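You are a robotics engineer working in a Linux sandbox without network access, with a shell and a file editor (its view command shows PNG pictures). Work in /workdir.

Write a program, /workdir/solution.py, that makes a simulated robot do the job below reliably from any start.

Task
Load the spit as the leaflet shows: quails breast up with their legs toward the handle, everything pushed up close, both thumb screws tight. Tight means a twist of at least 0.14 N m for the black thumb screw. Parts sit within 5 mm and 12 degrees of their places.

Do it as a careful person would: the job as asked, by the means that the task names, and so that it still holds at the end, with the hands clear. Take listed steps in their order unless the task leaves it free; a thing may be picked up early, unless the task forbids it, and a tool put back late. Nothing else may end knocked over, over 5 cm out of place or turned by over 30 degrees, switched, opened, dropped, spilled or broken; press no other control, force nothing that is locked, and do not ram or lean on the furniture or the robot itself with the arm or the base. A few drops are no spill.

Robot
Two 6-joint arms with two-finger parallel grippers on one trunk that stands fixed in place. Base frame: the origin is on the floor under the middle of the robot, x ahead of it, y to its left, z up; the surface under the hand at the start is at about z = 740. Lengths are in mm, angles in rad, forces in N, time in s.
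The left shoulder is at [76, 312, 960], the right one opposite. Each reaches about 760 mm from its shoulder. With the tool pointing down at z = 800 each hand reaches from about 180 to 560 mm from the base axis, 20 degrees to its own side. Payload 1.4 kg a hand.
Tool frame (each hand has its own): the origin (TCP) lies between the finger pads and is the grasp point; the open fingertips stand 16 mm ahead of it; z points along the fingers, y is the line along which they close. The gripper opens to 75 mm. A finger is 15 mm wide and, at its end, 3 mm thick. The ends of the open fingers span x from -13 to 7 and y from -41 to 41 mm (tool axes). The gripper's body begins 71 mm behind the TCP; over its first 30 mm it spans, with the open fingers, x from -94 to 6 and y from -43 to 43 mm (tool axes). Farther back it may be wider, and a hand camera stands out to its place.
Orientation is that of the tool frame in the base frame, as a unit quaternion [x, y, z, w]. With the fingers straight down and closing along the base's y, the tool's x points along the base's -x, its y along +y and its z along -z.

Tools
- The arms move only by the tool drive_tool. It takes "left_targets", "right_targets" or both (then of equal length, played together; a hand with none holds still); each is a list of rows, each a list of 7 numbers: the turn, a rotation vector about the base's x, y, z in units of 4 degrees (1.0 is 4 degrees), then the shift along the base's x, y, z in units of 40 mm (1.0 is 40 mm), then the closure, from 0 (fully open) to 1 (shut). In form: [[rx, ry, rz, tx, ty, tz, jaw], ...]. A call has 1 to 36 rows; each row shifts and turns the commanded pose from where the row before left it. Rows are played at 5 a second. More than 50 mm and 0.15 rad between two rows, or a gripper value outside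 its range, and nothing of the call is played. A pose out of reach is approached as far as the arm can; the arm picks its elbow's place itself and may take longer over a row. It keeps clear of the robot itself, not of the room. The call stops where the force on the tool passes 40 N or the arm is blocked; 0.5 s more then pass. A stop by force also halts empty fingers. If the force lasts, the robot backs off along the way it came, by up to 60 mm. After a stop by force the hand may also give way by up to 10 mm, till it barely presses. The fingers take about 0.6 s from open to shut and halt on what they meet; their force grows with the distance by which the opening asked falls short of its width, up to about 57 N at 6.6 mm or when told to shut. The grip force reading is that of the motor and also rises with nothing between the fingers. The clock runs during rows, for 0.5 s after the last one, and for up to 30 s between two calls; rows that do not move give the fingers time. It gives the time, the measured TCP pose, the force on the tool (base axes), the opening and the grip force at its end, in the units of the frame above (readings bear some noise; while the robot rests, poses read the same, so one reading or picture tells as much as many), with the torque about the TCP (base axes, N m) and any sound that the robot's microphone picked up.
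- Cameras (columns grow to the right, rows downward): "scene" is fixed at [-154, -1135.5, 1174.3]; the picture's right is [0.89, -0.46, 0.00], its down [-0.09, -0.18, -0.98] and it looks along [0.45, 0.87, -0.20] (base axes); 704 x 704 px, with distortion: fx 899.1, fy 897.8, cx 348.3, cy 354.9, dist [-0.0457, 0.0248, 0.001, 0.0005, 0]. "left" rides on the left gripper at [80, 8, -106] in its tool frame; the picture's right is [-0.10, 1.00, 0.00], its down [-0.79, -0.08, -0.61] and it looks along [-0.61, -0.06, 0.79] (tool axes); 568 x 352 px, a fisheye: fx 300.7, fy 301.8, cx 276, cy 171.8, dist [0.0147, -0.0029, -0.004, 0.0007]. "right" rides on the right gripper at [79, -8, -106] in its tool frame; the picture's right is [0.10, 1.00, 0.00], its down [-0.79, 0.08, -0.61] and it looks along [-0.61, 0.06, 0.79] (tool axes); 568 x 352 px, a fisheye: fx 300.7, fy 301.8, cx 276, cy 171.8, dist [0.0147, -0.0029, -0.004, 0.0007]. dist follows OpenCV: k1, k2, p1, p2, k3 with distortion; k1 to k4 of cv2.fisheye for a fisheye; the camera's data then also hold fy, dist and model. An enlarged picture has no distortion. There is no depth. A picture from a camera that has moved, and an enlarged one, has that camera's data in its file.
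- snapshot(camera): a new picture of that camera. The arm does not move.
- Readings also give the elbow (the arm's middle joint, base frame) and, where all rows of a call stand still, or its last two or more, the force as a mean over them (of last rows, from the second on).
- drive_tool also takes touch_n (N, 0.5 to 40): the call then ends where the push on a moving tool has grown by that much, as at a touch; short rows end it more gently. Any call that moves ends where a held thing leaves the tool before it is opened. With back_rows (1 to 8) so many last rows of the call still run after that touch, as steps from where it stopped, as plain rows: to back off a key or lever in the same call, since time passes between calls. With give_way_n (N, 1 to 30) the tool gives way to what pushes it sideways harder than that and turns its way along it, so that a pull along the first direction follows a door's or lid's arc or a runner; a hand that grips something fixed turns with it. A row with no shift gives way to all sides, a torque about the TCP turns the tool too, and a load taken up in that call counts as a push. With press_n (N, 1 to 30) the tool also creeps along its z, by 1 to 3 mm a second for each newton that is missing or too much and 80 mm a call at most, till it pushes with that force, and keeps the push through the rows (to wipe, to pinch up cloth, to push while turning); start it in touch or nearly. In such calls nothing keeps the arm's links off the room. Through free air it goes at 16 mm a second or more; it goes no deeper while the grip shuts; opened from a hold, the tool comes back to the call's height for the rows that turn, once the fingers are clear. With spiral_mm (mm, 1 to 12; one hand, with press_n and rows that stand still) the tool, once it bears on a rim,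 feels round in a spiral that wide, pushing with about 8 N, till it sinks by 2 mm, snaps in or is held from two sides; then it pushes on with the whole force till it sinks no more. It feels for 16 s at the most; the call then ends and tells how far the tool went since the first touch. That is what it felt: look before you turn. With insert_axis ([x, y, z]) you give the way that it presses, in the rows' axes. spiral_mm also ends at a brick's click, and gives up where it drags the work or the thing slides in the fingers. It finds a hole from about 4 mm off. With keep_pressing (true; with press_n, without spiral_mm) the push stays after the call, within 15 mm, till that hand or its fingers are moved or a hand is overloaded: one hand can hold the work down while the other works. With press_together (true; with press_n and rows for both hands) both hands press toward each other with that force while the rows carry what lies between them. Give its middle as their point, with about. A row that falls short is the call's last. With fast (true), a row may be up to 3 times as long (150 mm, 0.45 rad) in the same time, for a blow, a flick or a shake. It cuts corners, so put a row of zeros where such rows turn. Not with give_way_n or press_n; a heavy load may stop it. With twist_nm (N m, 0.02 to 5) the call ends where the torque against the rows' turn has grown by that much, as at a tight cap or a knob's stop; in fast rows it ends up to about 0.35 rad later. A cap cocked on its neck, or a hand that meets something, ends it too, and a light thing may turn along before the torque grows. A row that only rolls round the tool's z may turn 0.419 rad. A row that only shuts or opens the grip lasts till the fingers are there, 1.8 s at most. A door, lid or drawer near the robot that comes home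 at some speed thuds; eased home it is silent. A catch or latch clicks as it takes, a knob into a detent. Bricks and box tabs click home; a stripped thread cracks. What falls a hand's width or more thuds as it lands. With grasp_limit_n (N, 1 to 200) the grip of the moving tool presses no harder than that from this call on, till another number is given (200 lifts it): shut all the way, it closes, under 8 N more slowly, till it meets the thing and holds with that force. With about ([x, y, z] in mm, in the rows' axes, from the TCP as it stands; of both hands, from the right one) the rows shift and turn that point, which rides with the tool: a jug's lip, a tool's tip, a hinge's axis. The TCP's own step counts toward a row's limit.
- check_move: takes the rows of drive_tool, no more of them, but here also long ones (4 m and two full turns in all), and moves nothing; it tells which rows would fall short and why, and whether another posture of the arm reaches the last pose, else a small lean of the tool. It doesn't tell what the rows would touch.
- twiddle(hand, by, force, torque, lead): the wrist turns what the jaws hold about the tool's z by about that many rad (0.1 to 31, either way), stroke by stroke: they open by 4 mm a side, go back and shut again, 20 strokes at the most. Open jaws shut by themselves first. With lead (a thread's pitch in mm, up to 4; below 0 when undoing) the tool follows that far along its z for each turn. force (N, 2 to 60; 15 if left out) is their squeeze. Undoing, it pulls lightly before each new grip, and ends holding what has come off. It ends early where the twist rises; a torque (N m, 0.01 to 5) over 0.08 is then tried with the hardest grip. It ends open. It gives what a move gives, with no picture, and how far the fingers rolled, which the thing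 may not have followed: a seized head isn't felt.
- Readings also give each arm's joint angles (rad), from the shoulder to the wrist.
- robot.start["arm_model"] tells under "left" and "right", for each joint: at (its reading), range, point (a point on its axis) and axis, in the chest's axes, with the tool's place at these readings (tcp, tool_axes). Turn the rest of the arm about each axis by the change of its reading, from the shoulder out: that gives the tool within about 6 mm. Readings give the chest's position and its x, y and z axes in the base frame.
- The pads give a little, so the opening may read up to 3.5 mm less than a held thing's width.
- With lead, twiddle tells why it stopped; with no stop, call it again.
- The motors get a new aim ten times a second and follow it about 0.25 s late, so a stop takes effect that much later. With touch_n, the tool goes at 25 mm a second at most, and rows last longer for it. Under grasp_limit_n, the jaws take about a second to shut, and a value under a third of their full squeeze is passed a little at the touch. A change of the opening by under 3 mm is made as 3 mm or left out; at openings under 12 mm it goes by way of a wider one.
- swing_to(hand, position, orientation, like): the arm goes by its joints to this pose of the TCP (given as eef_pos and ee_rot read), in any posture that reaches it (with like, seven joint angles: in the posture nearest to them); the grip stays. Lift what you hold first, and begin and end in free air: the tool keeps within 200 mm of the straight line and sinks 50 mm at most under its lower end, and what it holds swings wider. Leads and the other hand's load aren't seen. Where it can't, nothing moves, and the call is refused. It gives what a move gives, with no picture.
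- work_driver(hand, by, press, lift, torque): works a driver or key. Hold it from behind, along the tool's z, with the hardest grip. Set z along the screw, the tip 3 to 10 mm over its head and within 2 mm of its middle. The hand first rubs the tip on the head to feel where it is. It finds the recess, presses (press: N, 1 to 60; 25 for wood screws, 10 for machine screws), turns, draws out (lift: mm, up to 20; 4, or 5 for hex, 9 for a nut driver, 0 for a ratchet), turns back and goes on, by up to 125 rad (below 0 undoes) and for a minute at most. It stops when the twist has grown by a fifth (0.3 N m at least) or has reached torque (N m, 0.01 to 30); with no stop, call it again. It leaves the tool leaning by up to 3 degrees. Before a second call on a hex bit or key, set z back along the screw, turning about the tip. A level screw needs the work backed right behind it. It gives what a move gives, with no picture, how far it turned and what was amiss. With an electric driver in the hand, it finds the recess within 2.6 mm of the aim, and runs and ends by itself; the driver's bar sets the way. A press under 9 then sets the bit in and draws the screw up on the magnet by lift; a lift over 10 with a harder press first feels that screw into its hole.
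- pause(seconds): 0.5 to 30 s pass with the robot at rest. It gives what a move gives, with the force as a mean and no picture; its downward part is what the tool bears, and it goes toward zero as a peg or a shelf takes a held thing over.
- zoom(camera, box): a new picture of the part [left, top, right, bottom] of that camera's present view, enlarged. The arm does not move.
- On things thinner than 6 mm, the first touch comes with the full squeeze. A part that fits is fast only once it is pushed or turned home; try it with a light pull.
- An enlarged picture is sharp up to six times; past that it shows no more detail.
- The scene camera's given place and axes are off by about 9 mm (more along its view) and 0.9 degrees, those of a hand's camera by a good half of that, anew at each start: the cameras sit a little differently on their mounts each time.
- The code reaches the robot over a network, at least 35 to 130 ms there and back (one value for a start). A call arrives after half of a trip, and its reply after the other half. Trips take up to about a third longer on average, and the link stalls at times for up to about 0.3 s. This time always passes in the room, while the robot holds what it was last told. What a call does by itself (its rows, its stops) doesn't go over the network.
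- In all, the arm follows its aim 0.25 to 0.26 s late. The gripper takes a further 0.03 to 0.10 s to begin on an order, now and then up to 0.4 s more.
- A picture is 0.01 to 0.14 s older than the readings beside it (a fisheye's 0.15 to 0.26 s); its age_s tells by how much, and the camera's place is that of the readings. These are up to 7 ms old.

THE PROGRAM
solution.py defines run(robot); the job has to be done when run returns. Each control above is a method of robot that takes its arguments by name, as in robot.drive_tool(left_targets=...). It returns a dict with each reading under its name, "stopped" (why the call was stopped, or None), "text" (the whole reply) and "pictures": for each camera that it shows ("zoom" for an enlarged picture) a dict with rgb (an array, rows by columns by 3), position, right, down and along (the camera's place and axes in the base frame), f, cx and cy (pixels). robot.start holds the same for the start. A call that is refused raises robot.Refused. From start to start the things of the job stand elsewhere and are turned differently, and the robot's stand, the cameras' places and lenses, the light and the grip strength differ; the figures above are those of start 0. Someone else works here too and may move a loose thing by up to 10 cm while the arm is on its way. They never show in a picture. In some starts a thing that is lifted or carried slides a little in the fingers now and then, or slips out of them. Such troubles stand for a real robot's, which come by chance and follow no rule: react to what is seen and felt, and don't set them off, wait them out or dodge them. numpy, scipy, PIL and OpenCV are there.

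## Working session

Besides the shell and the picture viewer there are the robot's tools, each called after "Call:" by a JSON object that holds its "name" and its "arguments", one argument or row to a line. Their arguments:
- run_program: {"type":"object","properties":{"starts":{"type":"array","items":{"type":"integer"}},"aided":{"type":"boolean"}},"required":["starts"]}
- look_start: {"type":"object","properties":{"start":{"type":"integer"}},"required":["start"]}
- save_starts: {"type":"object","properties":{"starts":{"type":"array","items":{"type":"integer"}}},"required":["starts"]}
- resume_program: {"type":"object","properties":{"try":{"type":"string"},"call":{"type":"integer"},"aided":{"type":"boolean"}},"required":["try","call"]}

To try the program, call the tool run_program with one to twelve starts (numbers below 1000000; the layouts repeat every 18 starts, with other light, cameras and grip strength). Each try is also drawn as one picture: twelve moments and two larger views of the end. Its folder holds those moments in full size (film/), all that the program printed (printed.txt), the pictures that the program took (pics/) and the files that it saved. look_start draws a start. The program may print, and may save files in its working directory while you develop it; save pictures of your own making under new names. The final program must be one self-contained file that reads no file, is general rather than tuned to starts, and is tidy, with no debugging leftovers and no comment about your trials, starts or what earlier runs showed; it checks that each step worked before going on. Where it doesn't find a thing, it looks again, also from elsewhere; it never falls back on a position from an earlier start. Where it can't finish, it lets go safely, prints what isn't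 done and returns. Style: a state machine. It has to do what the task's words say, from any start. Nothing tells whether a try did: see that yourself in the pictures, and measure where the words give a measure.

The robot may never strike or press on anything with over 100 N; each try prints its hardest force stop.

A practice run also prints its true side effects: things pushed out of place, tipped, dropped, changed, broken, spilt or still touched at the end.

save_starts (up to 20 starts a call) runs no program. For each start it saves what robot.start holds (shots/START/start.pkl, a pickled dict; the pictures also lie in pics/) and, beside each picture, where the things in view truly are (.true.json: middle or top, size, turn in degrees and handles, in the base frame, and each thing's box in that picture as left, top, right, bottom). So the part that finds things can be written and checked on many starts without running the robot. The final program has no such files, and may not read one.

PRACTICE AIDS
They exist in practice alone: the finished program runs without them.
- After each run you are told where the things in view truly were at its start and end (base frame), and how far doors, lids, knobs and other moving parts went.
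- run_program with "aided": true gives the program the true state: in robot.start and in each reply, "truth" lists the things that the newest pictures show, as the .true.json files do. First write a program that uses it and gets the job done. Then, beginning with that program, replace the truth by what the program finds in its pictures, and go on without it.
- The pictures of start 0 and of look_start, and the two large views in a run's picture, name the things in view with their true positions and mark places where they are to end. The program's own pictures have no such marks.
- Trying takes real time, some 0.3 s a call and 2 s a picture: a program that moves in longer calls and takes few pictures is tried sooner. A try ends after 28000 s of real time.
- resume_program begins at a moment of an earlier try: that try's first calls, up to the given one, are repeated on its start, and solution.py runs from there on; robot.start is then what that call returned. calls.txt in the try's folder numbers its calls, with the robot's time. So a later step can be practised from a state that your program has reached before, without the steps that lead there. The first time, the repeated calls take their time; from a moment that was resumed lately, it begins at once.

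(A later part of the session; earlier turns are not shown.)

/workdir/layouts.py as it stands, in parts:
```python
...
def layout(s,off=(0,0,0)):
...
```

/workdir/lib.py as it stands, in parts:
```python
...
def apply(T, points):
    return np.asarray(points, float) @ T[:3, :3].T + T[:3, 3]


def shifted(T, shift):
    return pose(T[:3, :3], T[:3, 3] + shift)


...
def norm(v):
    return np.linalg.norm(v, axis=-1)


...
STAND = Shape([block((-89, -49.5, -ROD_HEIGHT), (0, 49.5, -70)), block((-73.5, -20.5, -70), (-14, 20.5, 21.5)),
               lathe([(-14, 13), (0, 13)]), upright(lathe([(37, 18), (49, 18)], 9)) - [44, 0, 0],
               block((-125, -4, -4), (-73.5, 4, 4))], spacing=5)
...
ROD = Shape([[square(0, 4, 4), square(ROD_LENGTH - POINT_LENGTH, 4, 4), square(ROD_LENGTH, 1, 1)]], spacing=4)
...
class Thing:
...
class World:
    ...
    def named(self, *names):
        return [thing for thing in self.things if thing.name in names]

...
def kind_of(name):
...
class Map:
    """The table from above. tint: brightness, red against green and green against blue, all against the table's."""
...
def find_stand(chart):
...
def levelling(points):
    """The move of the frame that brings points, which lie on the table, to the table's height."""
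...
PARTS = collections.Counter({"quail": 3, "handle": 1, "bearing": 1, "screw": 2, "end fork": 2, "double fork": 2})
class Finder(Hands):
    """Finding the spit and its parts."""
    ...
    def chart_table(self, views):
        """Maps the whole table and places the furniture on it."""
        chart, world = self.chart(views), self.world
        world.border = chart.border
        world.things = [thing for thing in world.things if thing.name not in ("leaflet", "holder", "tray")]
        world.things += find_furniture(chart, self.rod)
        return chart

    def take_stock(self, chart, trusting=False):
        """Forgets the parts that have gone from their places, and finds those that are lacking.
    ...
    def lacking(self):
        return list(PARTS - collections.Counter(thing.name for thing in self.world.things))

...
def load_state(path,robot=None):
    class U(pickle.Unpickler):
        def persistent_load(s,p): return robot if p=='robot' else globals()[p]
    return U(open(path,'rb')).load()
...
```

```bash
cd /workdir && cat > t52.py <<'EOF'
from layouts import *
import lib
for s in map(int,sys.argv[1:]):
    t0=time.time()
    D=load_state(f'surveys/{s}.pkl'); views=[x[3] for x in D['shots']]; S=find_stand(Map(views)); G=levelling(apply(S,[(0,0,-80)])); S=G@S
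    for v in views: v.T=G@v.T
    job=Finder.__new__(Finder); job.upset={'screw'}; job.world=World(); job.rod=Thing('rod',ROD,S); job.world.things+=[Thing('stand',STAND,S),job.rod]
    L=layout(s); off=S[:3,3]-L.rod.place; truth=[(t.name,t.place+off,t.T) for t in L.world.named(*PARTS)]
    near=lambda P,names=PARTS:min([(norm((p-P)[:2]),n,T) for n,p,T in truth if n in names],key=lambda e:e[0])
    out=[]
    def close(place,*a): out.append('CLOSE(%.2s %.0f)'%near(place)[1::-1]); return None
    job.close_views=close; idf=job.identify
    def identify(spot,names,vs):
        if vs is None:
            d,n,T=near(spot); return (0.7 if d<32 and n in names else 0),Thing(n,kind_of(n).shape,shifted(T,off))
        f,th=idf(spot,names,vs); d,n,T=near(th.place,[th.name]); ok=d<15
        if ok or f>.45: out.append('%s%s %.2f'%('' if ok else 'FALSE',th.name[:2],f))
        return f,th
    job.identify=identify
    job.take_stock(job.chart_table(views),True); print(s,*out,'LACK' if job.lacking() else '',job.lacking() or '','%.0fs'%(time.time()-t0),flush=True)
EOF
(timeout 560 python3 t52.py 0 1 2 3 4 5 6 7 8 > m1.txt 2>&1 & timeout 560 python3 t52.py 9 10 11 12 13 14 15 16 17 > m2.txt 2>&1; wait); cat m1.txt m2.txt
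```

```text
0 FALSEqu 0.68 qu 0.64 qu 0.66 FALSEha 0.72 be 0.52 sc 0.70 sc 0.50 en 0.55 en 0.59 do 0.53 do 0.62 FALSEdo 0.70 FALSEdo 0.50 FALSEdo 0.51 do 0.54 FALSEdo 0.49 FALSEdo 0.55 CLOSE(do 137) CLOSE(do 5) CLOSE(sc 6) CLOSE(en 7) CLOSE(en 4) CLOSE(en 111) CLOSE(do 8)   70s
1 qu 0.70 qu 0.61 qu 0.66 ha 0.76 be 0.51 sc 0.65 sc 0.66 en 0.63 en 0.51 do 0.54 do 0.61 FALSEdo 0.47 FALSEdo 0.76 FALSEdo 0.47 CLOSE(do 88) CLOSE(en 0) CLOSE(do 2) CLOSE(do 1) CLOSE(en 1)   51s
2 qu 0.70 qu 0.69 qu 0.61 ha 0.78 be 0.48 sc 0.75 sc 0.66 en 0.56 en 0.60 do 0.65 do 0.59 en 0.60 FALSEdo 0.48 do 0.61 en 0.64 FALSEdo 0.47 FALSEdo 0.45 FALSEdo 0.58 CLOSE(do 3) CLOSE(en 1) CLOSE(do 1) CLOSE(be 3) CLOSE(be 107) CLOSE(en 2)   66s
3 qu 0.72 qu 0.64 qu 0.74 ha 0.71 be 0.51 sc 0.57 sc 0.65 en 0.57 en 0.55 do 0.65 do 0.59 do 0.54 CLOSE(do 5) CLOSE(do 6) CLOSE(en 5) CLOSE(en 3)   58s
4 qu 0.70 qu 0.64 qu 0.75 ha 0.84 be 0.50 sc 0.61 sc 0.53 do 0.50 en 0.51 do 0.45 en 0.51 do 0.42 FALSEdo 0.49 FALSEdo 0.48 do 0.43 do 0.42 FALSEdo 0.60 CLOSE(sc 2) CLOSE(en 96) CLOSE(en 64) CLOSE(en 1) CLOSE(en 2) CLOSE(do 4) CLOSE(qu 42) CLOSE(qu 70) CLOSE(do 2)   82s
5 qu 0.59 qu 0.60 qu 0.65 ha 0.77 be 0.46 sc 0.70 sc 0.65 en 0.55 en 0.59 do 0.51 do 0.52 en 0.58 FALSEdo 0.45 FALSEdo 0.47 CLOSE(en 3) CLOSE(be 2) CLOSE(en 1) CLOSE(do 1) CLOSE(do 3)   65s
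6 qu 0.62 qu 0.60 qu 0.64 ha 0.80 be 0.49 sc 0.71 sc 0.68 en 0.57 do 0.58 en 0.53 do 0.50 FALSEdo 0.73 FALSEdo 0.49 FALSEdo 0.52 en 0.55 CLOSE(be 112) CLOSE(do 2) CLOSE(en 2) CLOSE(en 1) CLOSE(qu 46) CLOSE(do 3)   52s
7 qu 0.74 qu 0.71 qu 0.65 ha 0.74 be 0.59 sc 0.71 sc 0.82 en 0.68 en 0.68 do 0.69 do 0.63 FALSEdo 0.47 FALSEdo 0.51 CLOSE(do 2) CLOSE(en 2) CLOSE(en 2) CLOSE(do 2)   54s
8 qu 0.68 qu 0.66 qu 0.61 ha 0.68 be 0.52 sc 0.63 sc 0.64 en 0.54 do 0.53 en 0.56 do 0.62 FALSEdo 0.47 en 0.58 do 0.66 FALSEdo 0.68 FALSEdo 0.45 CLOSE(do 113) CLOSE(do 1) CLOSE(en 3) CLOSE(en 3) CLOSE(do 3)   55s
9 qu 0.65 qu 0.70 qu 0.64 ha 0.79 be 0.55 sc 0.71 sc 0.62 en 0.53 do 0.53 en 0.59 do 0.51 en 0.57 FALSEdo 0.67 en 0.60 CLOSE(sc 102) CLOSE(en 3) CLOSE(en 4) CLOSE(do 2) CLOSE(do 2)   51s
10 qu 0.74 qu 0.70 qu 0.71 ha 0.75 be 0.55 sc 0.75 sc 0.64 en 0.64 en 0.57 do 0.65 do 0.73 FALSEdo 0.45 do 0.73 en 0.56 CLOSE(do 7) CLOSE(do 3) CLOSE(en 2) CLOSE(en 4)   59s
11 qu 0.65 qu 0.70 qu 0.65 ha 0.85 be 0.57 sc 0.73 sc 0.69 en 0.56 do 0.64 en 0.62 do 0.63 FALSEdo 0.47 en 0.61 FALSEdo 0.48 FALSEdo 0.46 CLOSE(do 2) CLOSE(do 4) CLOSE(en 3) CLOSE(en 2)   56s
12 FALSEqu 0.74 FALSEqu 0.67 FALSEqu 0.61 FALSEha 0.76 be 0.41 be 0.40 sc 0.54 sc 0.53 en 0.53 be 0.41 be 0.38 en 0.51 do 0.53 do 0.55 be 0.44 FALSEdo 0.47 be 0.36 FALSEdo 0.53 FALSEdo 0.48 CLOSE(sc 11) CLOSE(sc 11) CLOSE(do 11) CLOSE(do 6) CLOSE(en 5) CLOSE(qu 73) CLOSE(be 9) CLOSE(en 8)   89s
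13 FALSEqu 0.74 qu 0.64 FALSEqu 0.70 FALSEha 0.81 be 0.62 sc 0.60 sc 0.56 en 0.55 en 0.56 do 0.55 do 0.55 FALSEdo 0.46 FALSEdo 0.48 FALSEdo 0.55 CLOSE(en 3) CLOSE(do 4) CLOSE(do 7) CLOSE(en 6)   63s
14 FALSEqu 0.67 FALSEqu 0.64 FALSEqu 0.65 FALSEha 0.73 be 0.47 sc 0.62 sc 0.60 en 0.53 do 0.51 do 0.48 en 0.45 en 0.46 FALSEdo 0.47 FALSEdo 0.49 FALSEdo 0.48 FALSEdo 0.58 FALSEdo 0.54 CLOSE(en 204) CLOSE(be 5) CLOSE(do 162) CLOSE(en 5) CLOSE(do 8) CLOSE(do 173) CLOSE(do 5) CLOSE(ha 211) CLOSE(qu 43) CLOSE(en 9)   65s
15 qu 0.67 qu 0.65 qu 0.73 ha 0.78 be 0.53 sc 0.65 sc 0.66 do 0.58 en 0.64 en 0.55 do 0.62 FALSEdo 0.56 FALSEdo 0.72 en 0.53 FALSEdo 0.60 CLOSE(do 130) CLOSE(en 3) CLOSE(do 5) CLOSE(qu 59) CLOSE(do 2) CLOSE(qu 63) CLOSE(en 4)   53s
16 qu 0.62 qu 0.75 ha 0.75 be 0.51 sc 0.62 sc 0.62 en 0.56 en 0.55 do 0.49 do 0.49 qu 0.72 FALSEdo 0.50 FALSEdo 0.47 do 0.48 FALSEdo 0.51 en 0.56 CLOSE(qu 11) CLOSE(en 5) CLOSE(en 7) CLOSE(qu 75) CLOSE(qu 47) CLOSE(do 6) CLOSE(do 1)   105s
```

```bash
cd /workdir && timeout 200 python3 t52.py 17; cp -r src old/src_049; df -h . | tail -1; du -sh runs state
```

```text
17 qu 0.65 qu 0.68 qu 0.62 ha 0.76 be 0.59 sc 0.92 sc 0.64 en 0.56 do 0.64 do 0.45 en 0.60 FALSEdo 0.48 FALSEdo 0.62 do 0.47 FALSEdo 0.47 CLOSE(do 2) CLOSE(do 128) CLOSE(en 2) CLOSE(en 2) CLOSE(qu 59) CLOSE(do 158) CLOSE(do 1)   51s
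/dev/vda        252G  9.1G   73G  12% /
3.2G	runs
3.6G	state
```

Call:
{"name": "run_program", "arguments": {
  "starts": [17,14,1,13,0,4,7,15,3,8],
  "aided": true
}}

```text
start 17: the program ran to its end; ended at 3979 s after 2103 calls; force stops 0; side effects: none; picture: runs/049_start17/film.png
truly, at the start (base frame, mm): brass spit bearing middle [509.0, 253.0, 755.0], turned -152.0 degrees; end fork middle [592.0, 327.0, 756.0], turned 14.0 degrees; raw quail middle [426.0, -194.0, 771.0], turned -80.0 degrees; double fork middle [673.0, 79.0, 751.0], turned 180.0 degrees; raw quail middle [438.0, -319.0, 771.0], turned -89.0 degrees; double fork middle [428.0, 58.0, 751.0], turned 31.0 degrees; raw quail middle [452.0, -444.0, 771.0], turned -81.0 degrees; end fork middle [619.0, -15.0, 756.0], turned -43.0 degrees; wooden spit handle middle [634.0, -146.0, 753.0], turned 101.0 degrees; black thumb screw middle [421.0, 379.0, 753.0], turned 164.0 degrees; black thumb screw middle [404.0, 270.0, 769.0], turned 130.0 degrees; steel quail tray middle [438.0, -318.0, 747.0], turned -84.0 degrees; thumb screw holder middle [407.0, 242.0, 749.0], turned -83.0 degrees
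truly, at the end (base frame, mm): brass spit bearing middle [591.0, 178.0, 819.0], turned 90.0 degrees; end fork middle [590.0, -161.0, 824.0], turned 89.0 degrees; raw quail middle [589.0, 96.0, 824.0], turned -90.0 degrees; double fork middle [590.0, -66.0, 819.0], turned -90.0 degrees; raw quail middle [592.0, -12.0, 824.0], turned -90.0 degrees; double fork middle [590.0, 42.0, 819.0], turned -90.0 degrees; raw quail middle [592.0, -120.0, 824.0], turned -91.0 degrees; end fork middle [589.0, 136.0, 824.0], turned -93.0 degrees; wooden spit handle middle [590.0, -240.0, 819.0], turned -90.0 degrees; black thumb screw middle [590.0, -178.0, 852.0], turned -124.0 degrees; black thumb screw middle [590.0, 154.0, 852.0], turned 148.0 degrees; steel quail tray middle [438.0, -318.0, 747.0], turned -84.0 degrees; thumb screw holder middle [406.0, 240.0, 749.0], turned -82.0 degrees
Trouble in state clear: the fingers did not get hold of the end fork
Trouble in state clear: the fingers do not touch the handle
Trouble in state clear: the fingers do not touch the handle
Trouble in state clear: the fingers do not touch the handle
Trouble in state clear: the fingers did not get hold of the handle
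Trouble in state inspect: the bearing is not seen on the rod
Trouble in state fetch: the fingers do not touch the handle
loaded 9 screws 2

start 14: the program ran to its end; ended at 3278 s after 1964 calls; force stops 0; side effects: none; picture: runs/049_start14/film.png
truly, at the start (base frame, mm): brass spit bearing middle [490.0, 141.0, 755.0], turned 12.0 degrees; end fork middle [505.0, 480.0, 756.0], turned 143.0 degrees; raw quail middle [418.0, -193.0, 771.0], turned -68.0 degrees; double fork middle [400.0, 87.0, 751.0], turned -53.0 degrees; raw quail middle [455.0, -313.0, 771.0], turned -77.0 degrees; double fork middle [635.0, 104.0, 751.0], turned -159.0 degrees; raw quail middle [494.0, -433.0, 771.0], turned -69.0 degrees; end fork middle [623.0, 27.0, 756.0], turned 118.0 degrees; wooden spit handle middle [696.0, -381.0, 753.0], turned 57.0 degrees; black thumb screw middle [384.0, 417.0, 753.0], turned -171.0 degrees; black thumb screw middle [498.0, 193.0, 753.0], turned 154.0 degrees; thumb screw holder middle [390.0, 315.0, 749.0], turned -90.0 degrees; steel quail tray middle [455.0, -312.0, 747.0], turned -72.0 degrees
truly, at the end (base frame, mm): brass spit bearing middle [590.0, 228.0, 819.0], turned -90.0 degrees; end fork middle [591.0, -112.0, 824.0], turned 87.0 degrees; raw quail middle [591.0, 38.0, 824.0], turned -90.0 degrees; double fork middle [590.0, -16.0, 819.0], turned -90.0 degrees; raw quail middle [589.0, 146.0, 824.0], turned -89.0 degrees; double fork middle [590.0, 92.0, 819.0], turned -89.0 degrees; raw quail middle [591.0, -70.0, 824.0], turned -90.0 degrees; end fork middle [589.0, 187.0, 824.0], turned -93.0 degrees; wooden spit handle middle [590.0, -192.0, 819.0], turned -91.0 degrees; black thumb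 screw middle [590.0, 204.0, 852.0], turned 144.0 degrees; black thumb screw middle [590.0, -129.0, 852.0], turned 129.0 degrees; thumb screw holder middle [390.0, 315.0, 749.0], turned -90.0 degrees; steel quail tray middle [455.0, -312.0, 747.0], turned -72.0 degrees
loaded 9 screws 2

start 1: the program ran to its end; ended at 2750 s after 1578 calls; force stops 0; side effects: none; picture: runs/049_start1/film.png
truly, at the start (base frame, mm): brass spit bearing middle [350.0, 442.0, 755.0], turned 164.0 degrees; end fork middle [316.0, 356.0, 756.0], turned 84.0 degrees; raw quail middle [355.0, -137.0, 771.0], turned -89.0 degrees; double fork middle [453.0, 172.0, 751.0], turned -38.0 degrees; raw quail middle [347.0, -263.0, 771.0], turned -98.0 degrees; double fork middle [385.0, 35.0, 751.0], turned 143.0 degrees; raw quail middle [340.0, -388.0, 771.0], turned -90.0 degrees; end fork middle [412.0, 361.0, 756.0], turned 145.0 degrees; wooden spit handle middle [591.0, -343.0, 753.0], turned 131.0 degrees; black thumb screw middle [276.0, 205.0, 757.0], turned -157.0 degrees; black thumb screw middle [255.0, -1.0, 749.0], turned -138.0 degrees; steel quail tray middle [347.0, -262.0, 747.0], turned -93.0 degrees; thumb screw holder middle [312.0, 189.0, 749.0], turned -98.0 degrees
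truly, at the end (base frame, mm): brass spit bearing middle [491.0, 228.0, 819.0], turned -90.0 degrees; end fork middle [491.0, -111.0, 824.0], turned 86.0 degrees; raw quail middle [491.0, -70.0, 824.0], turned -90.0 degrees; double fork middle [491.0, -16.0, 819.0], turned 90.0 degrees; raw quail middle [489.0, 146.0, 824.0], turned -91.0 degrees; double fork middle [489.0, 92.0, 819.0], turned 89.0 degrees; raw quail middle [490.0, 38.0, 824.0], turned -90.0 degrees; end fork middle [489.0, 186.0, 824.0], turned -94.0 degrees; wooden spit handle middle [490.0, -192.0, 819.0], turned -90.0 degrees; black thumb screw middle [490.0, -129.0, 852.0], turned -173.0 degrees; black thumb screw middle [490.0, 204.0, 852.0], turned -141.0 degrees; steel quail tray middle [347.0, -262.0, 747.0], turned -93.0 degrees; thumb screw holder middle [312.0, 189.0, 749.0], turned -98.0 degrees
Trouble in state fetch: the fingers did not get hold of the bearing
loaded 9 screws 2

start 13: the program ran to its end; ended at 3355 s after 1856 calls; force stops 27, the hardest at 54 N; side effects: none; picture: runs/049_start13/film.png
truly, at the start (base frame, mm): brass spit bearing middle [421.0, 322.0, 755.0], turned 66.0 degrees; end fork middle [570.0, 466.0, 756.0], turned 5.0 degrees; raw quail middle [449.0, 18.0, 771.0], turned -85.0 degrees; double fork middle [471.0, 243.0, 751.0], turned -90.0 degrees; raw quail middle [450.0, -108.0, 771.0], turned -94.0 degrees; double fork middle [625.0, 145.0, 751.0], turned 59.0 degrees; raw quail middle [452.0, -234.0, 771.0], turned -86.0 degrees; end fork middle [417.0, 509.0, 756.0], turned -174.0 degrees; wooden spit handle middle [429.0, -375.0, 753.0], turned -20.0 degrees; black thumb screw middle [322.0, 503.0, 753.0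], turned -58.0 degrees; black thumb screw middle [383.0, 213.0, 753.0], turned 180.0 degrees; thumb screw holder middle [390.0, 415.0, 749.0], turned -90.0 degrees; steel quail tray middle [450.0, -107.0, 747.0], turned -89.0 degrees
truly, at the end (base frame, mm): brass spit bearing middle [590.0, 328.0, 819.0], turned -90.0 degrees; end fork middle [589.0, 287.0, 824.0], turned -92.0 degrees; raw quail middle [591.0, 138.0, 824.0], turned -90.0 degrees; double fork middle [591.0, 84.0, 819.0], turned 90.0 degrees; raw quail middle [589.0, 246.0, 824.0], turned -90.0 degrees; double fork middle [590.0, 192.0, 819.0], turned 90.0 degrees; raw quail middle [591.0, 30.0, 824.0], turned -90.0 degrees; end fork middle [591.0, -11.0, 824.0], turned 87.0 degrees; wooden spit handle middle [590.0, -91.0, 819.0], turned -90.0 degrees; black thumb screw middle [590.0, -28.0, 852.0], turned 127.0 degrees; black thumb screw middle [590.0, 305.0, 852.0], turned -134.0 degrees; thumb screw holder middle [390.0, 415.0, 749.0], turned -90.0 degrees
Trouble in state clear: the fingers do not touch the double fork
Trouble in state recover: the left arm does not get to where it is sent
Trouble in state recover: the left arm does not get to where it is sent
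Trouble in state recover: the left arm does not get to where it is sent
Trouble in state recover: the left arm does not get to where it is sent
Trouble in state recover: the left arm does not get to where it is sent
Trouble in state recover: the left arm does not get to where it is sent
Trouble in state recover: the left arm does not get to where it is sent
loaded 9 screws 2

start 0: the program ran to its end; ended at 3194 s after 1843 calls; force stops 0; side effects: none; picture: runs/049_start0/film.png
truly, at the start (base frame, mm): brass spit bearing middle [511.0, 169.0, 755.0], turned 16.0 degrees; end fork middle [451.0, 513.0, 756.0], turned 167.0 degrees; raw quail middle [371.0, 22.0, 771.0], turned -87.0 degrees; double fork middle [498.0, 107.0, 751.0], turned -167.0 degrees; raw quail middle [367.0, -104.0, 771.0], turned -96.0 degrees; double fork middle [611.0, 239.0, 751.0], turned 86.0 degrees; raw quail middle [365.0, -230.0, 771.0], turned -88.0 degrees; end fork middle [319.0, 260.0, 756.0], turned 17.0 degrees; wooden spit handle middle [510.0, -325.0, 753.0], turned 177.0 degrees; black thumb screw middle [380.0, 168.0, 753.0], turned 109.0 degrees; black thumb screw middle [410.0, 574.0, 753.0], turned 107.0 degrees; thumb screw holder middle [340.0, 415.0, 749.0], turned -90.0 degrees; steel quail tray middle [368.0, -103.0, 747.0], turned -91.0 degrees
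truly, at the end (base frame, mm): brass spit bearing middle [541.0, 328.0, 819.0], turned -91.0 degrees; end fork middle [541.0, -12.0, 824.0], turned 87.0 degrees; raw quail middle [541.0, 30.0, 824.0], turned -89.0 degrees; double fork middle [539.0, 192.0, 819.0], turned -90.0 degrees; raw quail middle [539.0, 246.0, 824.0], turned -90.0 degrees; double fork middle [541.0, 84.0, 819.0], turned 90.0 degrees; raw quail middle [540.0, 138.0, 824.0], turned -90.0 degrees; end fork middle [539.0, 287.0, 824.0], turned -94.0 degrees; wooden spit handle middle [540.0, -92.0, 819.0], turned -90.0 degrees; black thumb screw middle [540.0, -29.0, 852.0], turned 88.0 degrees; black thumb screw middle [540.0, 304.0, 852.0], turned 158.0 degrees; thumb screw holder middle [340.0, 415.0, 749.0], turned -90.0 degrees
Trouble in state mount: the end fork does not go onto the rod
loaded 9 screws 2

start 4: the program ran to its end; ended at 3521 s after 2047 calls; force stops 0; side effects: none; picture: runs/049_start4/film.png
truly, at the start (base frame, mm): brass spit bearing middle [522.0, 335.0, 755.0], turned 71.0 degrees; end fork middle [586.0, 396.0, 756.0], turned -109.0 degrees; raw quail middle [451.0, -35.0, 771.0], turned -89.0 degrees; double fork middle [541.0, 231.0, 751.0], turned -177.0 degrees; raw quail middle [444.0, -161.0, 771.0], turned -98.0 degrees; double fork middle [316.0, 176.0, 751.0], turned -25.0 degrees; raw quail middle [439.0, -287.0, 771.0], turned -90.0 degrees; end fork middle [415.0, 335.0, 756.0], turned -60.0 degrees; wooden spit handle middle [321.0, -194.0, 753.0], turned 103.0 degrees; black thumb screw middle [429.0, 183.0, 749.0], turned -7.0 degrees; black thumb screw middle [322.0, 373.0, 753.0], turned -62.0 degrees; thumb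 screw holder middle [290.0, 465.0, 749.0], turned -90.0 degrees; steel quail tray middle [445.0, -160.0, 747.0], turned -93.0 degrees
truly, at the end (base frame, mm): brass spit bearing middle [491.0, 378.0, 819.0], turned 90.0 degrees; end fork middle [491.0, 40.0, 824.0], turned 88.0 degrees; raw quail middle [490.0, 296.0, 824.0], turned -89.0 degrees; double fork middle [491.0, 134.0, 819.0], turned 90.0 degrees; raw quail middle [492.0, 80.0, 824.0], turned -90.0 degrees; double fork middle [489.0, 242.0, 819.0], turned -90.0 degrees; raw quail middle [490.0, 188.0, 824.0], turned -90.0 degrees; end fork middle [489.0, 337.0, 824.0], turned -92.0 degrees; wooden spit handle middle [490.0, -40.0, 819.0], turned -90.0 degrees; black thumb screw middle [490.0, 354.0, 852.0], turned -123.0 degrees; black thumb screw middle [490.0, 22.0, 852.0], turned 85.0 degrees; thumb screw holder middle [290.0, 465.0, 749.0], turned -90.0 degrees
Trouble in state inspect: the quail is not seen on the rod
Trouble in state fetch: the double fork is not where it was
Trouble in state fetch: the double fork is not where it was
Trouble in state fetch: the end fork has slipped out of the left hand
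Trouble in state turn_screw: the screw does not stand in its boss
loaded 9 screws 2

start 7: the program ran to its end; ended at 3095 s after 1787 calls; force stops 0; side effects: none; picture: runs/049_start7/film.png
truly, at the start (base frame, mm): brass spit bearing middle [317.0, 133.0, 755.0], turned 93.0 degrees; end fork middle [437.0, 362.0, 756.0], turned -148.0 degrees; raw quail middle [431.0, -86.0, 771.0], turned -98.0 degrees; double fork middle [468.0, 145.0, 751.0], turned 27.0 degrees; raw quail middle [403.0, -209.0, 771.0], turned -107.0 degrees; double fork middle [480.0, 255.0, 751.0], turned 45.0 degrees; raw quail middle [377.0, -332.0, 771.0], turned -99.0 degrees; end fork middle [381.0, 249.0, 756.0], turned 104.0 degrees; wooden spit handle middle [598.0, -269.0, 753.0], turned -108.0 degrees; black thumb screw middle [432.0, 607.0, 753.0], turned -170.0 degrees; black thumb screw middle [464.0, 458.0, 753.0], turned 104.0 degrees; thumb screw holder middle [340.0, 415.0, 749.0], turned -90.0 degrees; steel quail tray middle [404.0, -208.0, 747.0], turned -102.0 degrees
truly, at the end (base frame, mm): brass spit bearing middle [541.0, 328.0, 819.0], turned 90.0 degrees; end fork middle [541.0, -11.0, 824.0], turned 86.0 degrees; raw quail middle [542.0, 30.0, 824.0], turned -90.0 degrees; double fork middle [540.0, 84.0, 819.0], turned 89.0 degrees; raw quail middle [539.0, 246.0, 824.0], turned -91.0 degrees; double fork middle [540.0, 192.0, 819.0], turned 89.0 degrees; raw quail middle [541.0, 138.0, 824.0], turned -91.0 degrees; end fork middle [539.0, 287.0, 824.0], turned -93.0 degrees; wooden spit handle middle [539.0, -91.0, 819.0], turned -90.0 degrees; black thumb screw middle [540.0, 304.0, 852.0], turned 160.0 degrees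; black thumb screw middle [540.0, -29.0, 852.0], turned -147.0 degrees; thumb screw holder middle [340.0, 415.0, 749.0], turned -90.0 degrees; steel quail tray middle [404.0, -208.0, 747.0], turned -102.0 degrees
Trouble in state inspect: the quail is not seen on the rod
Trouble in state inspect: the quail is not seen on the rod
Trouble in state fetch: the end fork has slipped out of the left hand
loaded 9 screws 2

start 15: the program ran to its end; ended at 2886 s after 1643 calls; force stops 0; side effects: none; picture: runs/049_start15/film.png
truly, at the start (base frame, mm): brass spit bearing middle [277.0, 310.0, 755.0], turned -146.0 degrees; end fork middle [563.0, 69.0, 756.0], turned -96.0 degrees; raw quail middle [298.0, -24.0, 771.0], turned -87.0 degrees; double fork middle [390.0, 478.0, 751.0], turned -6.0 degrees; raw quail middle [294.0, -150.0, 771.0], turned -96.0 degrees; double fork middle [383.0, 268.0, 751.0], turned -175.0 degrees; raw quail middle [292.0, -276.0, 771.0], turned -88.0 degrees; end fork middle [464.0, 106.0, 756.0], turned -34.0 degrees; wooden spit handle middle [481.0, -214.0, 753.0], turned -20.0 degrees; black thumb screw middle [321.0, 362.0, 753.0], turned -6.0 degrees; black thumb screw middle [580.0, 185.0, 753.0], turned -88.0 degrees; steel quail tray middle [295.0, -149.0, 747.0], turned -91.0 degrees; thumb screw holder middle [290.0, 415.0, 749.0], turned -90.0 degrees
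truly, at the end (base frame, mm): brass spit bearing middle [491.0, 328.0, 819.0], turned -90.0 degrees; end fork middle [491.0, -11.0, 824.0], turned 87.0 degrees; raw quail middle [492.0, 30.0, 824.0], turned -91.0 degrees; double fork middle [491.0, 84.0, 819.0], turned -91.0 degrees; raw quail middle [490.0, 138.0, 824.0], turned -91.0 degrees; double fork middle [490.0, 192.0, 819.0], turned 89.0 degrees; raw quail middle [489.0, 246.0, 824.0], turned -91.0 degrees; end fork middle [489.0, 287.0, 824.0], turned -93.0 degrees; wooden spit handle middle [489.0, -91.0, 819.0], turned -91.0 degrees; black thumb screw middle [490.0, -29.0, 852.0], turned 58.0 degrees; black thumb screw middle [490.0, 304.0, 852.0], turned 103.0 degrees; thumb screw holder middle [290.0, 415.0, 749.0], turned -90.0 degrees
Trouble in state fetch: the fingers do not get round the end fork
Trouble in state fetch: the end fork is not where it was put
loaded 9 screws 2

start 3: the program ran to its end; ended at 2944 s after 1693 calls; force stops 0; side effects: none; picture: runs/049_start3/film.png
truly, at the start (base frame, mm): brass spit bearing middle [445.0, 154.0, 755.0], turned 109.0 degrees; end fork middle [468.0, 7.0, 756.0], turned -106.0 degrees; raw quail middle [370.0, -136.0, 771.0], turned -90.0 degrees; double fork middle [380.0, 59.0, 751.0], turned 134.0 degrees; raw quail middle [361.0, -262.0, 771.0], turned -99.0 degrees; double fork middle [638.0, 38.0, 751.0], turned -69.0 degrees; raw quail middle [353.0, -387.0, 771.0], turned -91.0 degrees; end fork middle [576.0, 204.0, 756.0], turned 67.0 degrees; wooden spit handle middle [637.0, -360.0, 753.0], turned 170.0 degrees; black thumb screw middle [617.0, 354.0, 753.0], turned -176.0 degrees; black thumb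 screw middle [499.0, 168.0, 753.0], turned 163.0 degrees; thumb screw holder middle [340.0, 315.0, 749.0], turned -90.0 degrees; steel quail tray middle [361.0, -261.0, 747.0], turned -94.0 degrees
truly, at the end (base frame, mm): end fork middle [541.0, -112.0, 824.0], turned 88.0 degrees; raw quail middle [541.0, -70.0, 824.0], turned -89.0 degrees; double fork middle [539.0, 92.0, 819.0], turned 90.0 degrees; raw quail middle [539.0, 38.0, 824.0], turned -90.0 degrees; double fork middle [540.0, -16.0, 819.0], turned 91.0 degrees; raw quail middle [539.0, 146.0, 824.0], turned -90.0 degrees; end fork middle [539.0, 187.0, 824.0], turned -93.0 degrees; wooden spit handle middle [540.0, -191.0, 819.0], turned -91.0 degrees; black thumb screw middle [540.0, -129.0, 852.0], turned 27.0 degrees; black thumb screw middle [540.0, 204.0, 852.0], turned -156.0 degrees; steel quail tray middle [361.0, -261.0, 747.0], turned -94.0 degrees
Trouble in state clear: the double fork is not where it was
Trouble in state clear: the double fork is not where it was
Trouble in state clear: the double fork has slipped out of the left hand
Trouble in state mount: the bearing has slipped out of the right hand
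Trouble in state inspect: the double fork is not seen on the rod
Trouble in state inspect: the double fork is not seen on the rod
Trouble in state fetch: the handle is not where it was
loaded 9 screws 2

start 8: the program ran to its end; ended at 3634 s after 2054 calls; force stops 0; side effects: none; picture: runs/049_start8/film.png
truly, at the start (base frame, mm): brass spit bearing middle [452.0, 221.0, 755.0], turned -68.0 degrees; end fork middle [330.0, 175.0, 756.0], turned -19.0 degrees; raw quail middle [350.0, -38.0, 771.0], turned -81.0 degrees; double fork middle [463.0, 439.0, 751.0], turned -178.0 degrees; raw quail middle [359.0, -164.0, 771.0], turned -90.0 degrees; double fork middle [534.0, 233.0, 751.0], turned -103.0 degrees; raw quail middle [369.0, -289.0, 771.0], turned -82.0 degrees; end fork middle [464.0, 106.0, 756.0], turned -149.0 degrees; wooden spit handle middle [518.0, -45.0, 753.0], turned 45.0 degrees; black thumb screw middle [392.0, 358.0, 753.0], turned -89.0 degrees; black thumb screw middle [425.0, 310.0, 753.0], turned 173.0 degrees; steel quail tray middle [359.0, -163.0, 747.0], turned -85.0 degrees; thumb screw holder middle [340.0, 415.0, 749.0], turned -90.0 degrees
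truly, at the end (base frame, mm): brass spit bearing middle [541.0, 328.0, 819.0], turned 90.0 degrees; end fork middle [539.0, 287.0, 824.0], turned -92.0 degrees; raw quail middle [540.0, 138.0, 824.0], turned -90.0 degrees; double fork middle [540.0, 84.0, 819.0], turned 90.0 degrees; raw quail middle [541.0, 30.0, 824.0], turned -90.0 degrees; raw quail middle [539.0, 246.0, 824.0], turned -91.0 degrees; end fork middle [541.0, -11.0, 824.0], turned 88.0 degrees; wooden spit handle middle [540.0, -92.0, 819.0], turned -90.0 degrees; black thumb screw middle [540.0, -29.0, 852.0], turned -122.0 degrees; black thumb screw middle [540.0, 304.0, 852.0], turned -99.0 degrees; thumb screw holder middle [340.0, 415.0, 749.0], turned -90.0 degrees
Trouble in state inspect: the quail is not seen on the rod
Trouble in state turn_screw: the screw does not stand in its boss
loaded 9 screws 2
```

```bash
cd /workdir; cat S; grep -n "TROUBLE\|!!" runs/049_start13/log.txt | cut -c1-230 | head -20; ls runs/049_start13 | head -5; ls runs/049_start13/pics | wc -l
```

```text
#!/bin/bash
awk -v a=$3 -v b=$4 '$1>=a && $1<=b' /workdir/runs/$1_start$2/log.txt | grep -v "fit_at_spot\|take_stock\|CHECK\|best_mount\|fit_on_rod\|rod_error\|wrong way${6:+\|$6}" | sed "s/\['_run_module_as_main', '_run_code', '<module>', //; s/; the commanded pose is now the measured one//" | cut -c1-${5:-160}
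41: 176 TROUBLE Trouble the fingers do not touch the double fork ['<module>', 'clear', 'transfer', 'drag', 'failure']
44: 180 !! drive_tool {'stopped': 'stopped in row 5 (left hand): the force on the tool passed its limit at 52 N (the readings are from after the stop); the commanded pose is now the measured one'}
45: 182 !! drive_tool {'stopped': 'stopped in row 4 (left hand): the force on the tool passed its limit at 47 N (the readings are from after the stop); the commanded pose is now the measured one'}
46: 184 !! drive_tool {'stopped': 'stopped in row 4 (left hand): the force on the tool passed its limit at 47 N (the readings are from after the stop); the commanded pose is now the measured one'}
47: 184 TROUBLE Trouble the left arm does not get to where it is sent ['<module>', 'recover', 'observe', 'views_of', 'close_views', 'travel']
50: 187 !! drive_tool {'stopped': 'stopped in row 6 (left hand): the force on the tool passed its limit at 43 N (the readings are from after the stop); the commanded pose is now the measured one'}
51: 190 !! drive_tool {'stopped': 'stopped in row 4 (left hand): the force on the tool passed its limit at 50 N (the readings are from after the stop); the commanded pose is now the measured one'}
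52: 192 !! drive_tool {'stopped': 'stopped in row 4 (left hand): the force on the tool passed its limit at 54 N (the readings are from after the stop); the commanded pose is now the measured one'}
53: 194 !! drive_tool {'stopped': 'stopped in row 4 (left hand): the force on the tool passed its limit at 51 N (the readings are from after the stop); the commanded pose is now the measured one'}
54: 194 TROUBLE Trouble the left arm does not get to where it is sent ['<module>', 'recover', 'observe', 'views_of', 'close_views', 'travel']
57: 197 !! drive_tool {'stopped': 'stopped in row 6 (left hand): the force on the tool passed its limit at 46 N (the readings are from after the stop); the commanded pose is now the measured one'}
58: 200 !! drive_tool {'stopped': 'stopped in row 4 (left hand): the force on the tool passed its limit at 50 N (the readings are from after the stop); the commanded pose is now the measured one'}
59: 202 !! drive_tool {'stopped': 'stopped in row 4 (left hand): the force on the tool passed its limit at 48 N (the readings are from after the stop); the commanded pose is now the measured one'}
60: 204 !! drive_tool {'stopped': 'stopped in row 4 (left hand): the force on the tool passed its limit at 54 N (the readings are from after the stop); the commanded pose is now the measured one'}
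61: 204 TROUBLE Trouble the left arm does not get to where it is sent ['<module>', 'recover', 'observe', 'views_of', 'close_views', 'travel']
64: 207 !! drive_tool {'stopped': 'stopped in row 6 (left hand): the force on the tool passed its limit at 44 N (the readings are from after the stop); the commanded pose is now the measured one'}
65: 210 !! drive_tool {'stopped': 'stopped in row 4 (left hand): the force on the tool passed its limit at 48 N (the readings are from after the stop); the commanded pose is now the measured one'}
66: 212 !! drive_tool {'stopped': 'stopped in row 4 (left hand): the force on the tool passed its limit at 53 N (the readings are from after the stop); the commanded pose is now the measured one'}
67: 214 !! drive_tool {'stopped': 'stopped in row 4 (left hand): the force on the tool passed its limit at 46 N (the readings are from after the stop); the commanded pose is now the measured one'}
68: 214 TROUBLE Trouble the left arm does not get to where it is sent ['<module>', 'recover', 'observe', 'views_of', 'close_views', 'travel']
calls.txt
f0101_fit_at_spot.jpg
f0101_fit_at_spot_do.pkl
f0101_fit_at_spot_en.pkl
f0110_fit_at_spot.jpg
496
```

View /workdir/runs/049_start13/film.png

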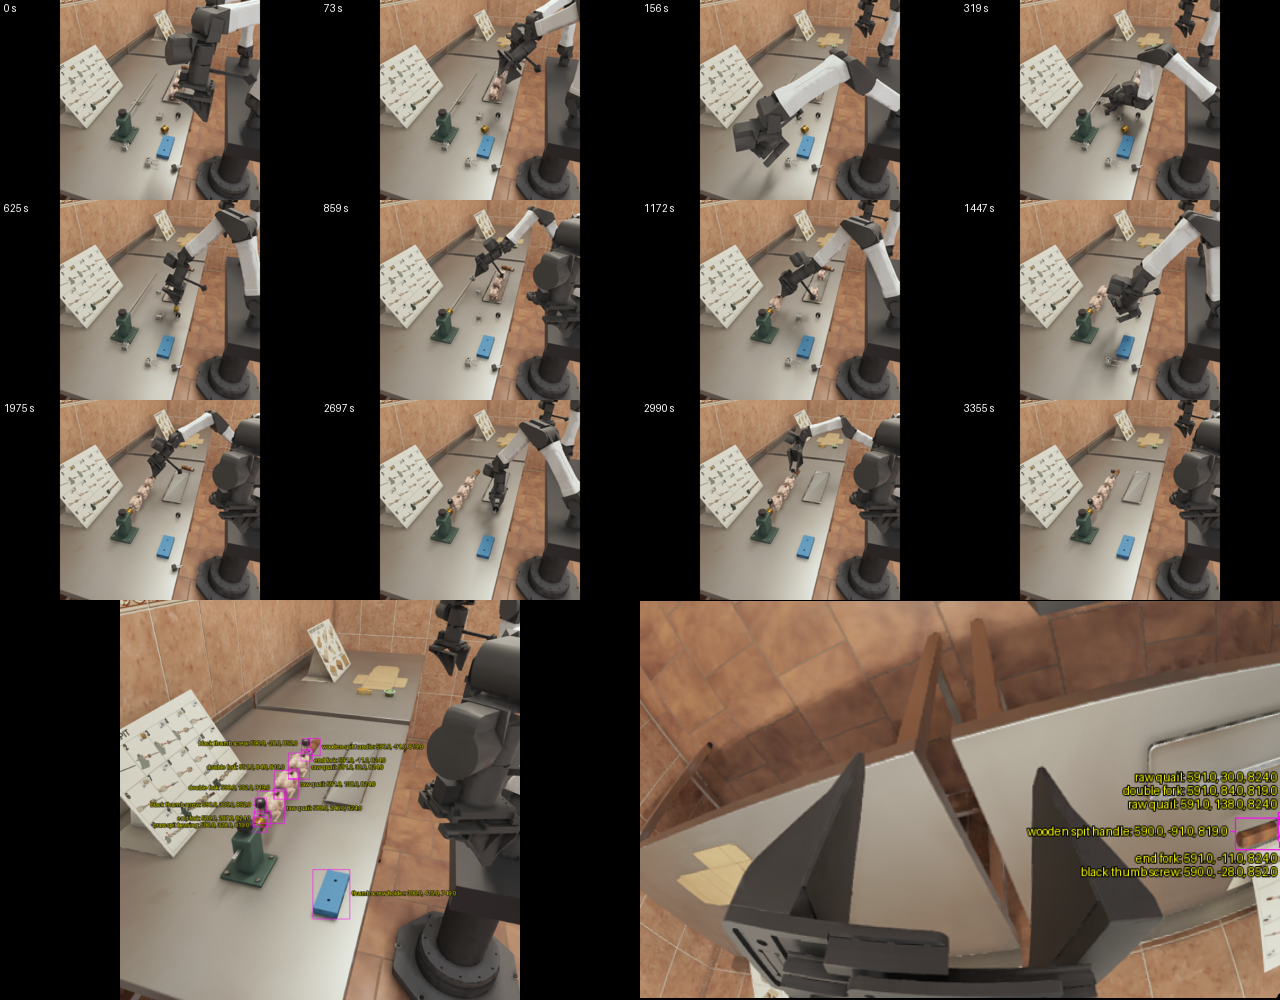

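```bash
cd /workdir && ./S 049 13 150 186 200; ./S 049 13 236 330 170 "!!"; cat src/f_world.py | sed -n 60,170p
```

```text
 157   gauge fit 0.78
 157   rod [589.7 342.6 821.4] x[-0.3 -57.3 -0.5] z[-0.0 -0.5 57.3] 451.0294819409674
 158 STATE clear bearing
 166   observe double fork 0.57 [623.4 141.7 754.9] y58.4 r[1.4 -0.3 -0.6] d[0.5 1.9 2.1] TRUE [625, 145, 751] y59 t0
 176   slide left 11.8/13.0 r[-0.2 -0.6 -0.1] d[0.3 -0.6 0.0] 0.0
 176 TROUBLE Trouble the fingers do not touch the double fork ['<module>', 'clear', 'transfer', 'drag', 'failure']
 176 STATE recover bearing
 180 !! drive_tool {'stopped': 'stopped in row 5 (left hand): the force on the tool passed its limit at 52 N (the readings are from after the stop)'}
 182 !! drive_tool {'stopped': 'stopped in row 4 (left hand): the force on the tool passed its limit at 47 N (the readings are from after the stop)'}
 184 !! drive_tool {'stopped': 'stopped in row 4 (left hand): the force on the tool passed its limit at 47 N (the readings are from after the stop)'}
 184 TROUBLE Trouble the left arm does not get to where it is sent ['<module>', 'recover', 'observe', 'views_of', 'close_views', 'travel']
 184 STATE recover bearing
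 244 TROUBLE Trouble the left arm does not get to where it is sent ['<module>', 'recover', 'observe', 'views_of', 'close_views', 'travel']
 244 STATE recover bearing
 258   observe double fork 0.47 [622.8 143.5 745.5] y58.9 r[-0.5 0.1 0.5] d[1.2 1.4 -7.1] TRUE [624, 146, 751] y59 t0
 259 STATE clear bearing
 265   observe double fork 0.61 [621.1 142.8 748.1] y-121.1 r[0.3 0.1 0.7] d[3.3 -3.8 7.5] TRUE [624, 146, 751] y59 t0
 274   slide left 8.6/13.0 r[-0.1 -0.5 0.1] d[2.4 -0.2 1.0] 0.0
 278   dragged double fork left [604.9 142.0 769.7] x[-0.0 57.3 -0.0] z[53.2 0.0 -21.3] [-62.4 64.9 -0.0] [559.9 203.8 749.8]
 285   observe double fork 0.61 [562.0 201.3 749.2] y-120.9 r[-0.2 0.3 0.1] d[1.0 3.1 -0.7] TRUE [564, 205, 751] y59 t0
 286 STATE clear bearing
 292   observe double fork 0.76 [563.2 203.7 749.9] y-121.3 r[-0.2 -0.4 -0.4] d[-2.6 -0.2 -0.3] TRUE [564, 205, 751] y59 t0
 292   transfer left c2.7 [2.0 -18.7 22.7] x[-0.0 -44.6 -36.0] z[-7.6 35.7 -44.2] to [540.0 10.0 751.0] x[-0.0 -57.3 0.0] z[0.0 0.0 57.3] 1.6s
 296   take double fork 0.74 [561.8 204.3 748.7] y-120.4 r[0.2 0.1 0.9] d[0.2 -1.4 -1.9] TRUE [564, 205, 751] y59 t0
 301   took left double fork 13.0 [2.0 -18.7 22.7] x[-0.0 -44.6 -36.0] z[-7.6 35.7 -44.2]
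 305   settle miss 3.9 r[0.6 0.2 0.0] d[-1.5 0.9 -3.3] put_down
 307   slide left 8.2/9.0 r[-0.2 0.2 -0.0] d[-0.2 -0.1 0.0] 13.0
 307   let_go double fork [333.6 -48.5 -68.9] x[57.3 0.2 0.6] z[-0.6 0.2 57.3]
 318   observe double fork 0.72 [540.8 11.2 749.8] y-83.7 r[0.1 -0.3 6.3] d[-1.7 0.4 -1.2] TRUE [544, 15, 751] y95 t0
 319 STATE clear bearing
 319 STATE fetch bearing
 325   observe bearing 0.91 [418.7 320.7 755.2] y65.4 r[0.4 1.3 0.2] d[0.0 -1.1 -0.3] TRUE [421, 322, 755] y66 t0
 325   transfer left c0.2 [-0.0 -1.9 7.0] x[-0.0 57.3 -0.7] z[0.2 -0.7 -57.3] to [400.0 150.0 755.0] x[57.3 0.0 0.0] z[0.0 0.0 57.3] 6.2s
 329   take bearing 0.96 [419.0 321.8 755.4] y66.2 r[0.0 -0.6 0.9] d[1.1 0.3 0.3] TRUE [421, 322, 755] y66 t0
        for thing in self.things:
            if thing not in skip:
                for piece in pieces:
                    least = min(least, piece.gap(thing, max(least, 0.0)))
        return least

    def arm_gap(self, arm, q, enough=ROOMY):
        """The room round a hand and its load; height above the table counts for less, as things may be moved on it."""
        T = arm.tool_at(q)
        pieces = hand_at(T, arm.width)
        if arm.held:
            pieces.append(Thing(arm.held.name, arm.held.shape, T @ inverse(arm.grasp)))
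        return self.gap(pieces, (arm.held,), min(enough, 0.35 * (min(piece.low[2] for piece in pieces) - TABLE)))

    def escape(self, arm, q):
        """Postures, a small step apart, that lead from q out to where there is room."""
        start, first = arm.tool_at(q), self.arm_gap(arm, q)
        out = unit(unit((shoulder(arm.side) - start[:3, 3]) * [1, 1, 0]) + EZ - 2 * start[:3, 2])
        sizes = np.repeat([0.08, 9.0], 3)
        moves = np.r_[np.diag(sizes), -np.diag(sizes), [np.r_[0, 0, 0, 9 * way] for way in (out, -start[:3, 2])]]
        queue, seen, best = [(0.0, 0, np.zeros(6), [q], first)], set(), (first, [q])
        for _ in range(120):
            if not queue or best[0] >= ROOMY:
                break
            _, _, offset, way, gap = heapq.heappop(queue)
            best = max(best, (gap, way), key=lambda entry: entry[0])
            for move in offset + moves if gap < ROOMY else ():
                cell = tuple(np.rint(1.5 * move / sizes))
                q = None if cell in seen else arm.reach(pose(turn(move[:3]) @ start[:3, :3], start[:3, 3] + move[3:]), 0.03)
                seen.add(cell)
                room = -np.inf if q is None else self.arm_gap(arm, q)
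                if room > min(first, 3.0) - 1.5:
                    heapq.heappush(queue, (0.1 * len(way) - room - 0.07 * move[3:] @ out, len(seen), move, way + [q], room))
        return best[1]

    def stopovers(self, arm, ends, count):
        """Postures by way of which an arm may go between two ends, each after its penalty."""
        chance = np.random.default_rng(0)
        yield 0, READY
        for q in ends:
            T = arm.tool_at(q)
            inward = unit((shoulder(arm.side) - T[:3, 3]) * [1, 1, 0])
            for shift in (-50 * T[:3, 2], 50 * EZ + 15 * inward, 120 * EZ + 50 * inward, 30 * EZ + 90 * inward, 70 * inward):
                yield 0, arm.reach(shifted(T, shift))
            for _ in range(count):
                shift = chance.normal(40 * (EZ + inward), 50)
                yield 250, arm.reach(pose(turn(chance.normal(0, 0.25, 3)) @ T[:3, :3], T[:3, 3] + shift))
                yield 250, arm.reach(arm.tool_at(chance.normal(q - [0, 0.15, 0, 0, 0, 0], [0.06, 0.06, 0.06, 0.12, 0.12, 0.12])))

    def connect(self, arm, ends, count):
        """A chain of postures between two ends, with room to spare from each to the next; None if none is found."""
        stops = [(0, q) for q in ends] + [stop for stop in self.stopovers(arm, ends, count) if stop[1] is not None]
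        penalties, stops = (np.array(column) for column in zip(*stops))
        lengths = norm((stops[:, None] - stops) * [500, 500, 400, 250, 200, 110])

        @functools.cache
        def room(a, b):
            least = ROOMY
            for share in sorted(np.linspace(0, 1, int(lengths[a, b] / 20) + 2), key=lambda share: share * 5.1 % 1):
                least = self.arm_gap(arm, stops[a] + (stops[b] - stops[a]) * share, least) if least > 0.5 * most - 1 else least
            return least

        most = min(self.arm_gap(arm, q) for q in ends)
        for needed in (most - 2, 0.5 * most - 1):
            costs = lengths + 60 + penalties
            for _ in range(600):
                towards, way = dijkstra(costs.T, indices=1, return_predecessors=True)[1], [0]
                if towards[0] < 0:
                    break
                while way[-1] != 1:
                    way.append(towards[way[-1]])
                blocked = next((leg for leg in zip(way, way[1:]) if room(*sorted(leg)) <= needed), None)
                if not blocked:
                    return list(stops[way])
                costs[blocked] = costs[blocked[::-1]] = np.inf
                costs[:, [stop for stop in blocked if room(stop, stop) <= needed]] = np.inf
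        return None

    def route(self, arm, goal):
        """Joint postures, one for each row, that lead to the goal."""
        out, back = self.escape(arm, arm.q), self.escape(arm, goal)
        stops = self.connect(arm, (out[-1], back[-1]), 10) or self.connect(arm, (out[-1], back[-1]), 45)
        if not stops:
            raise Trouble("no clear way for the %s arm" % arm.name)
        return out[1:] + [q for a, b in zip(stops, stops[1:]) for q in arm.joint_path(b, start=a)] + back[-2::-1]

    def travel(self, arm, goal):
        for _ in range(3):
            arm.keep_in_step()
            arm.follow(self.route(arm, goal))
            if arm.in_step and np.abs(arm.q - goal).max() < 0.04:
                return
            arm.in_step = False
        raise Trouble("the %s arm does not get to where it is sent" % arm.name)

    def hidden(self, point, eye, target):
        near = point + 22 * unit(eye - point)
        return any(thing.hides(near[None], eye, 3)[0] for thing in self.things if thing not in target)

    def screen(self, views, point, radius, target=()):
        """Tells the views which things may hide part of what lies round a point."""
        for view in views:
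            line = np.linspace(point, view.eye, 12)
            view.screens = [thing for thing in self.things if thing not in target and
                            ((line > thing.low - radius) & (line < thing.high + radius)).all(1).any()]
        return views

    def viewpoint(self, arm, point, target=(), unlike=(), distance=190.0, wish=None):
        """A posture in which the hand's camera sees a point: about along wish, or else not along the lines in unlike."""
        options = []
        for roll, tilt, toward in itertools.product(np.arange(-2.4, 2.5, 0.4), (0.0, 0.3, 0.6, 0.9), np.arange(8) * np.pi / 4):
```

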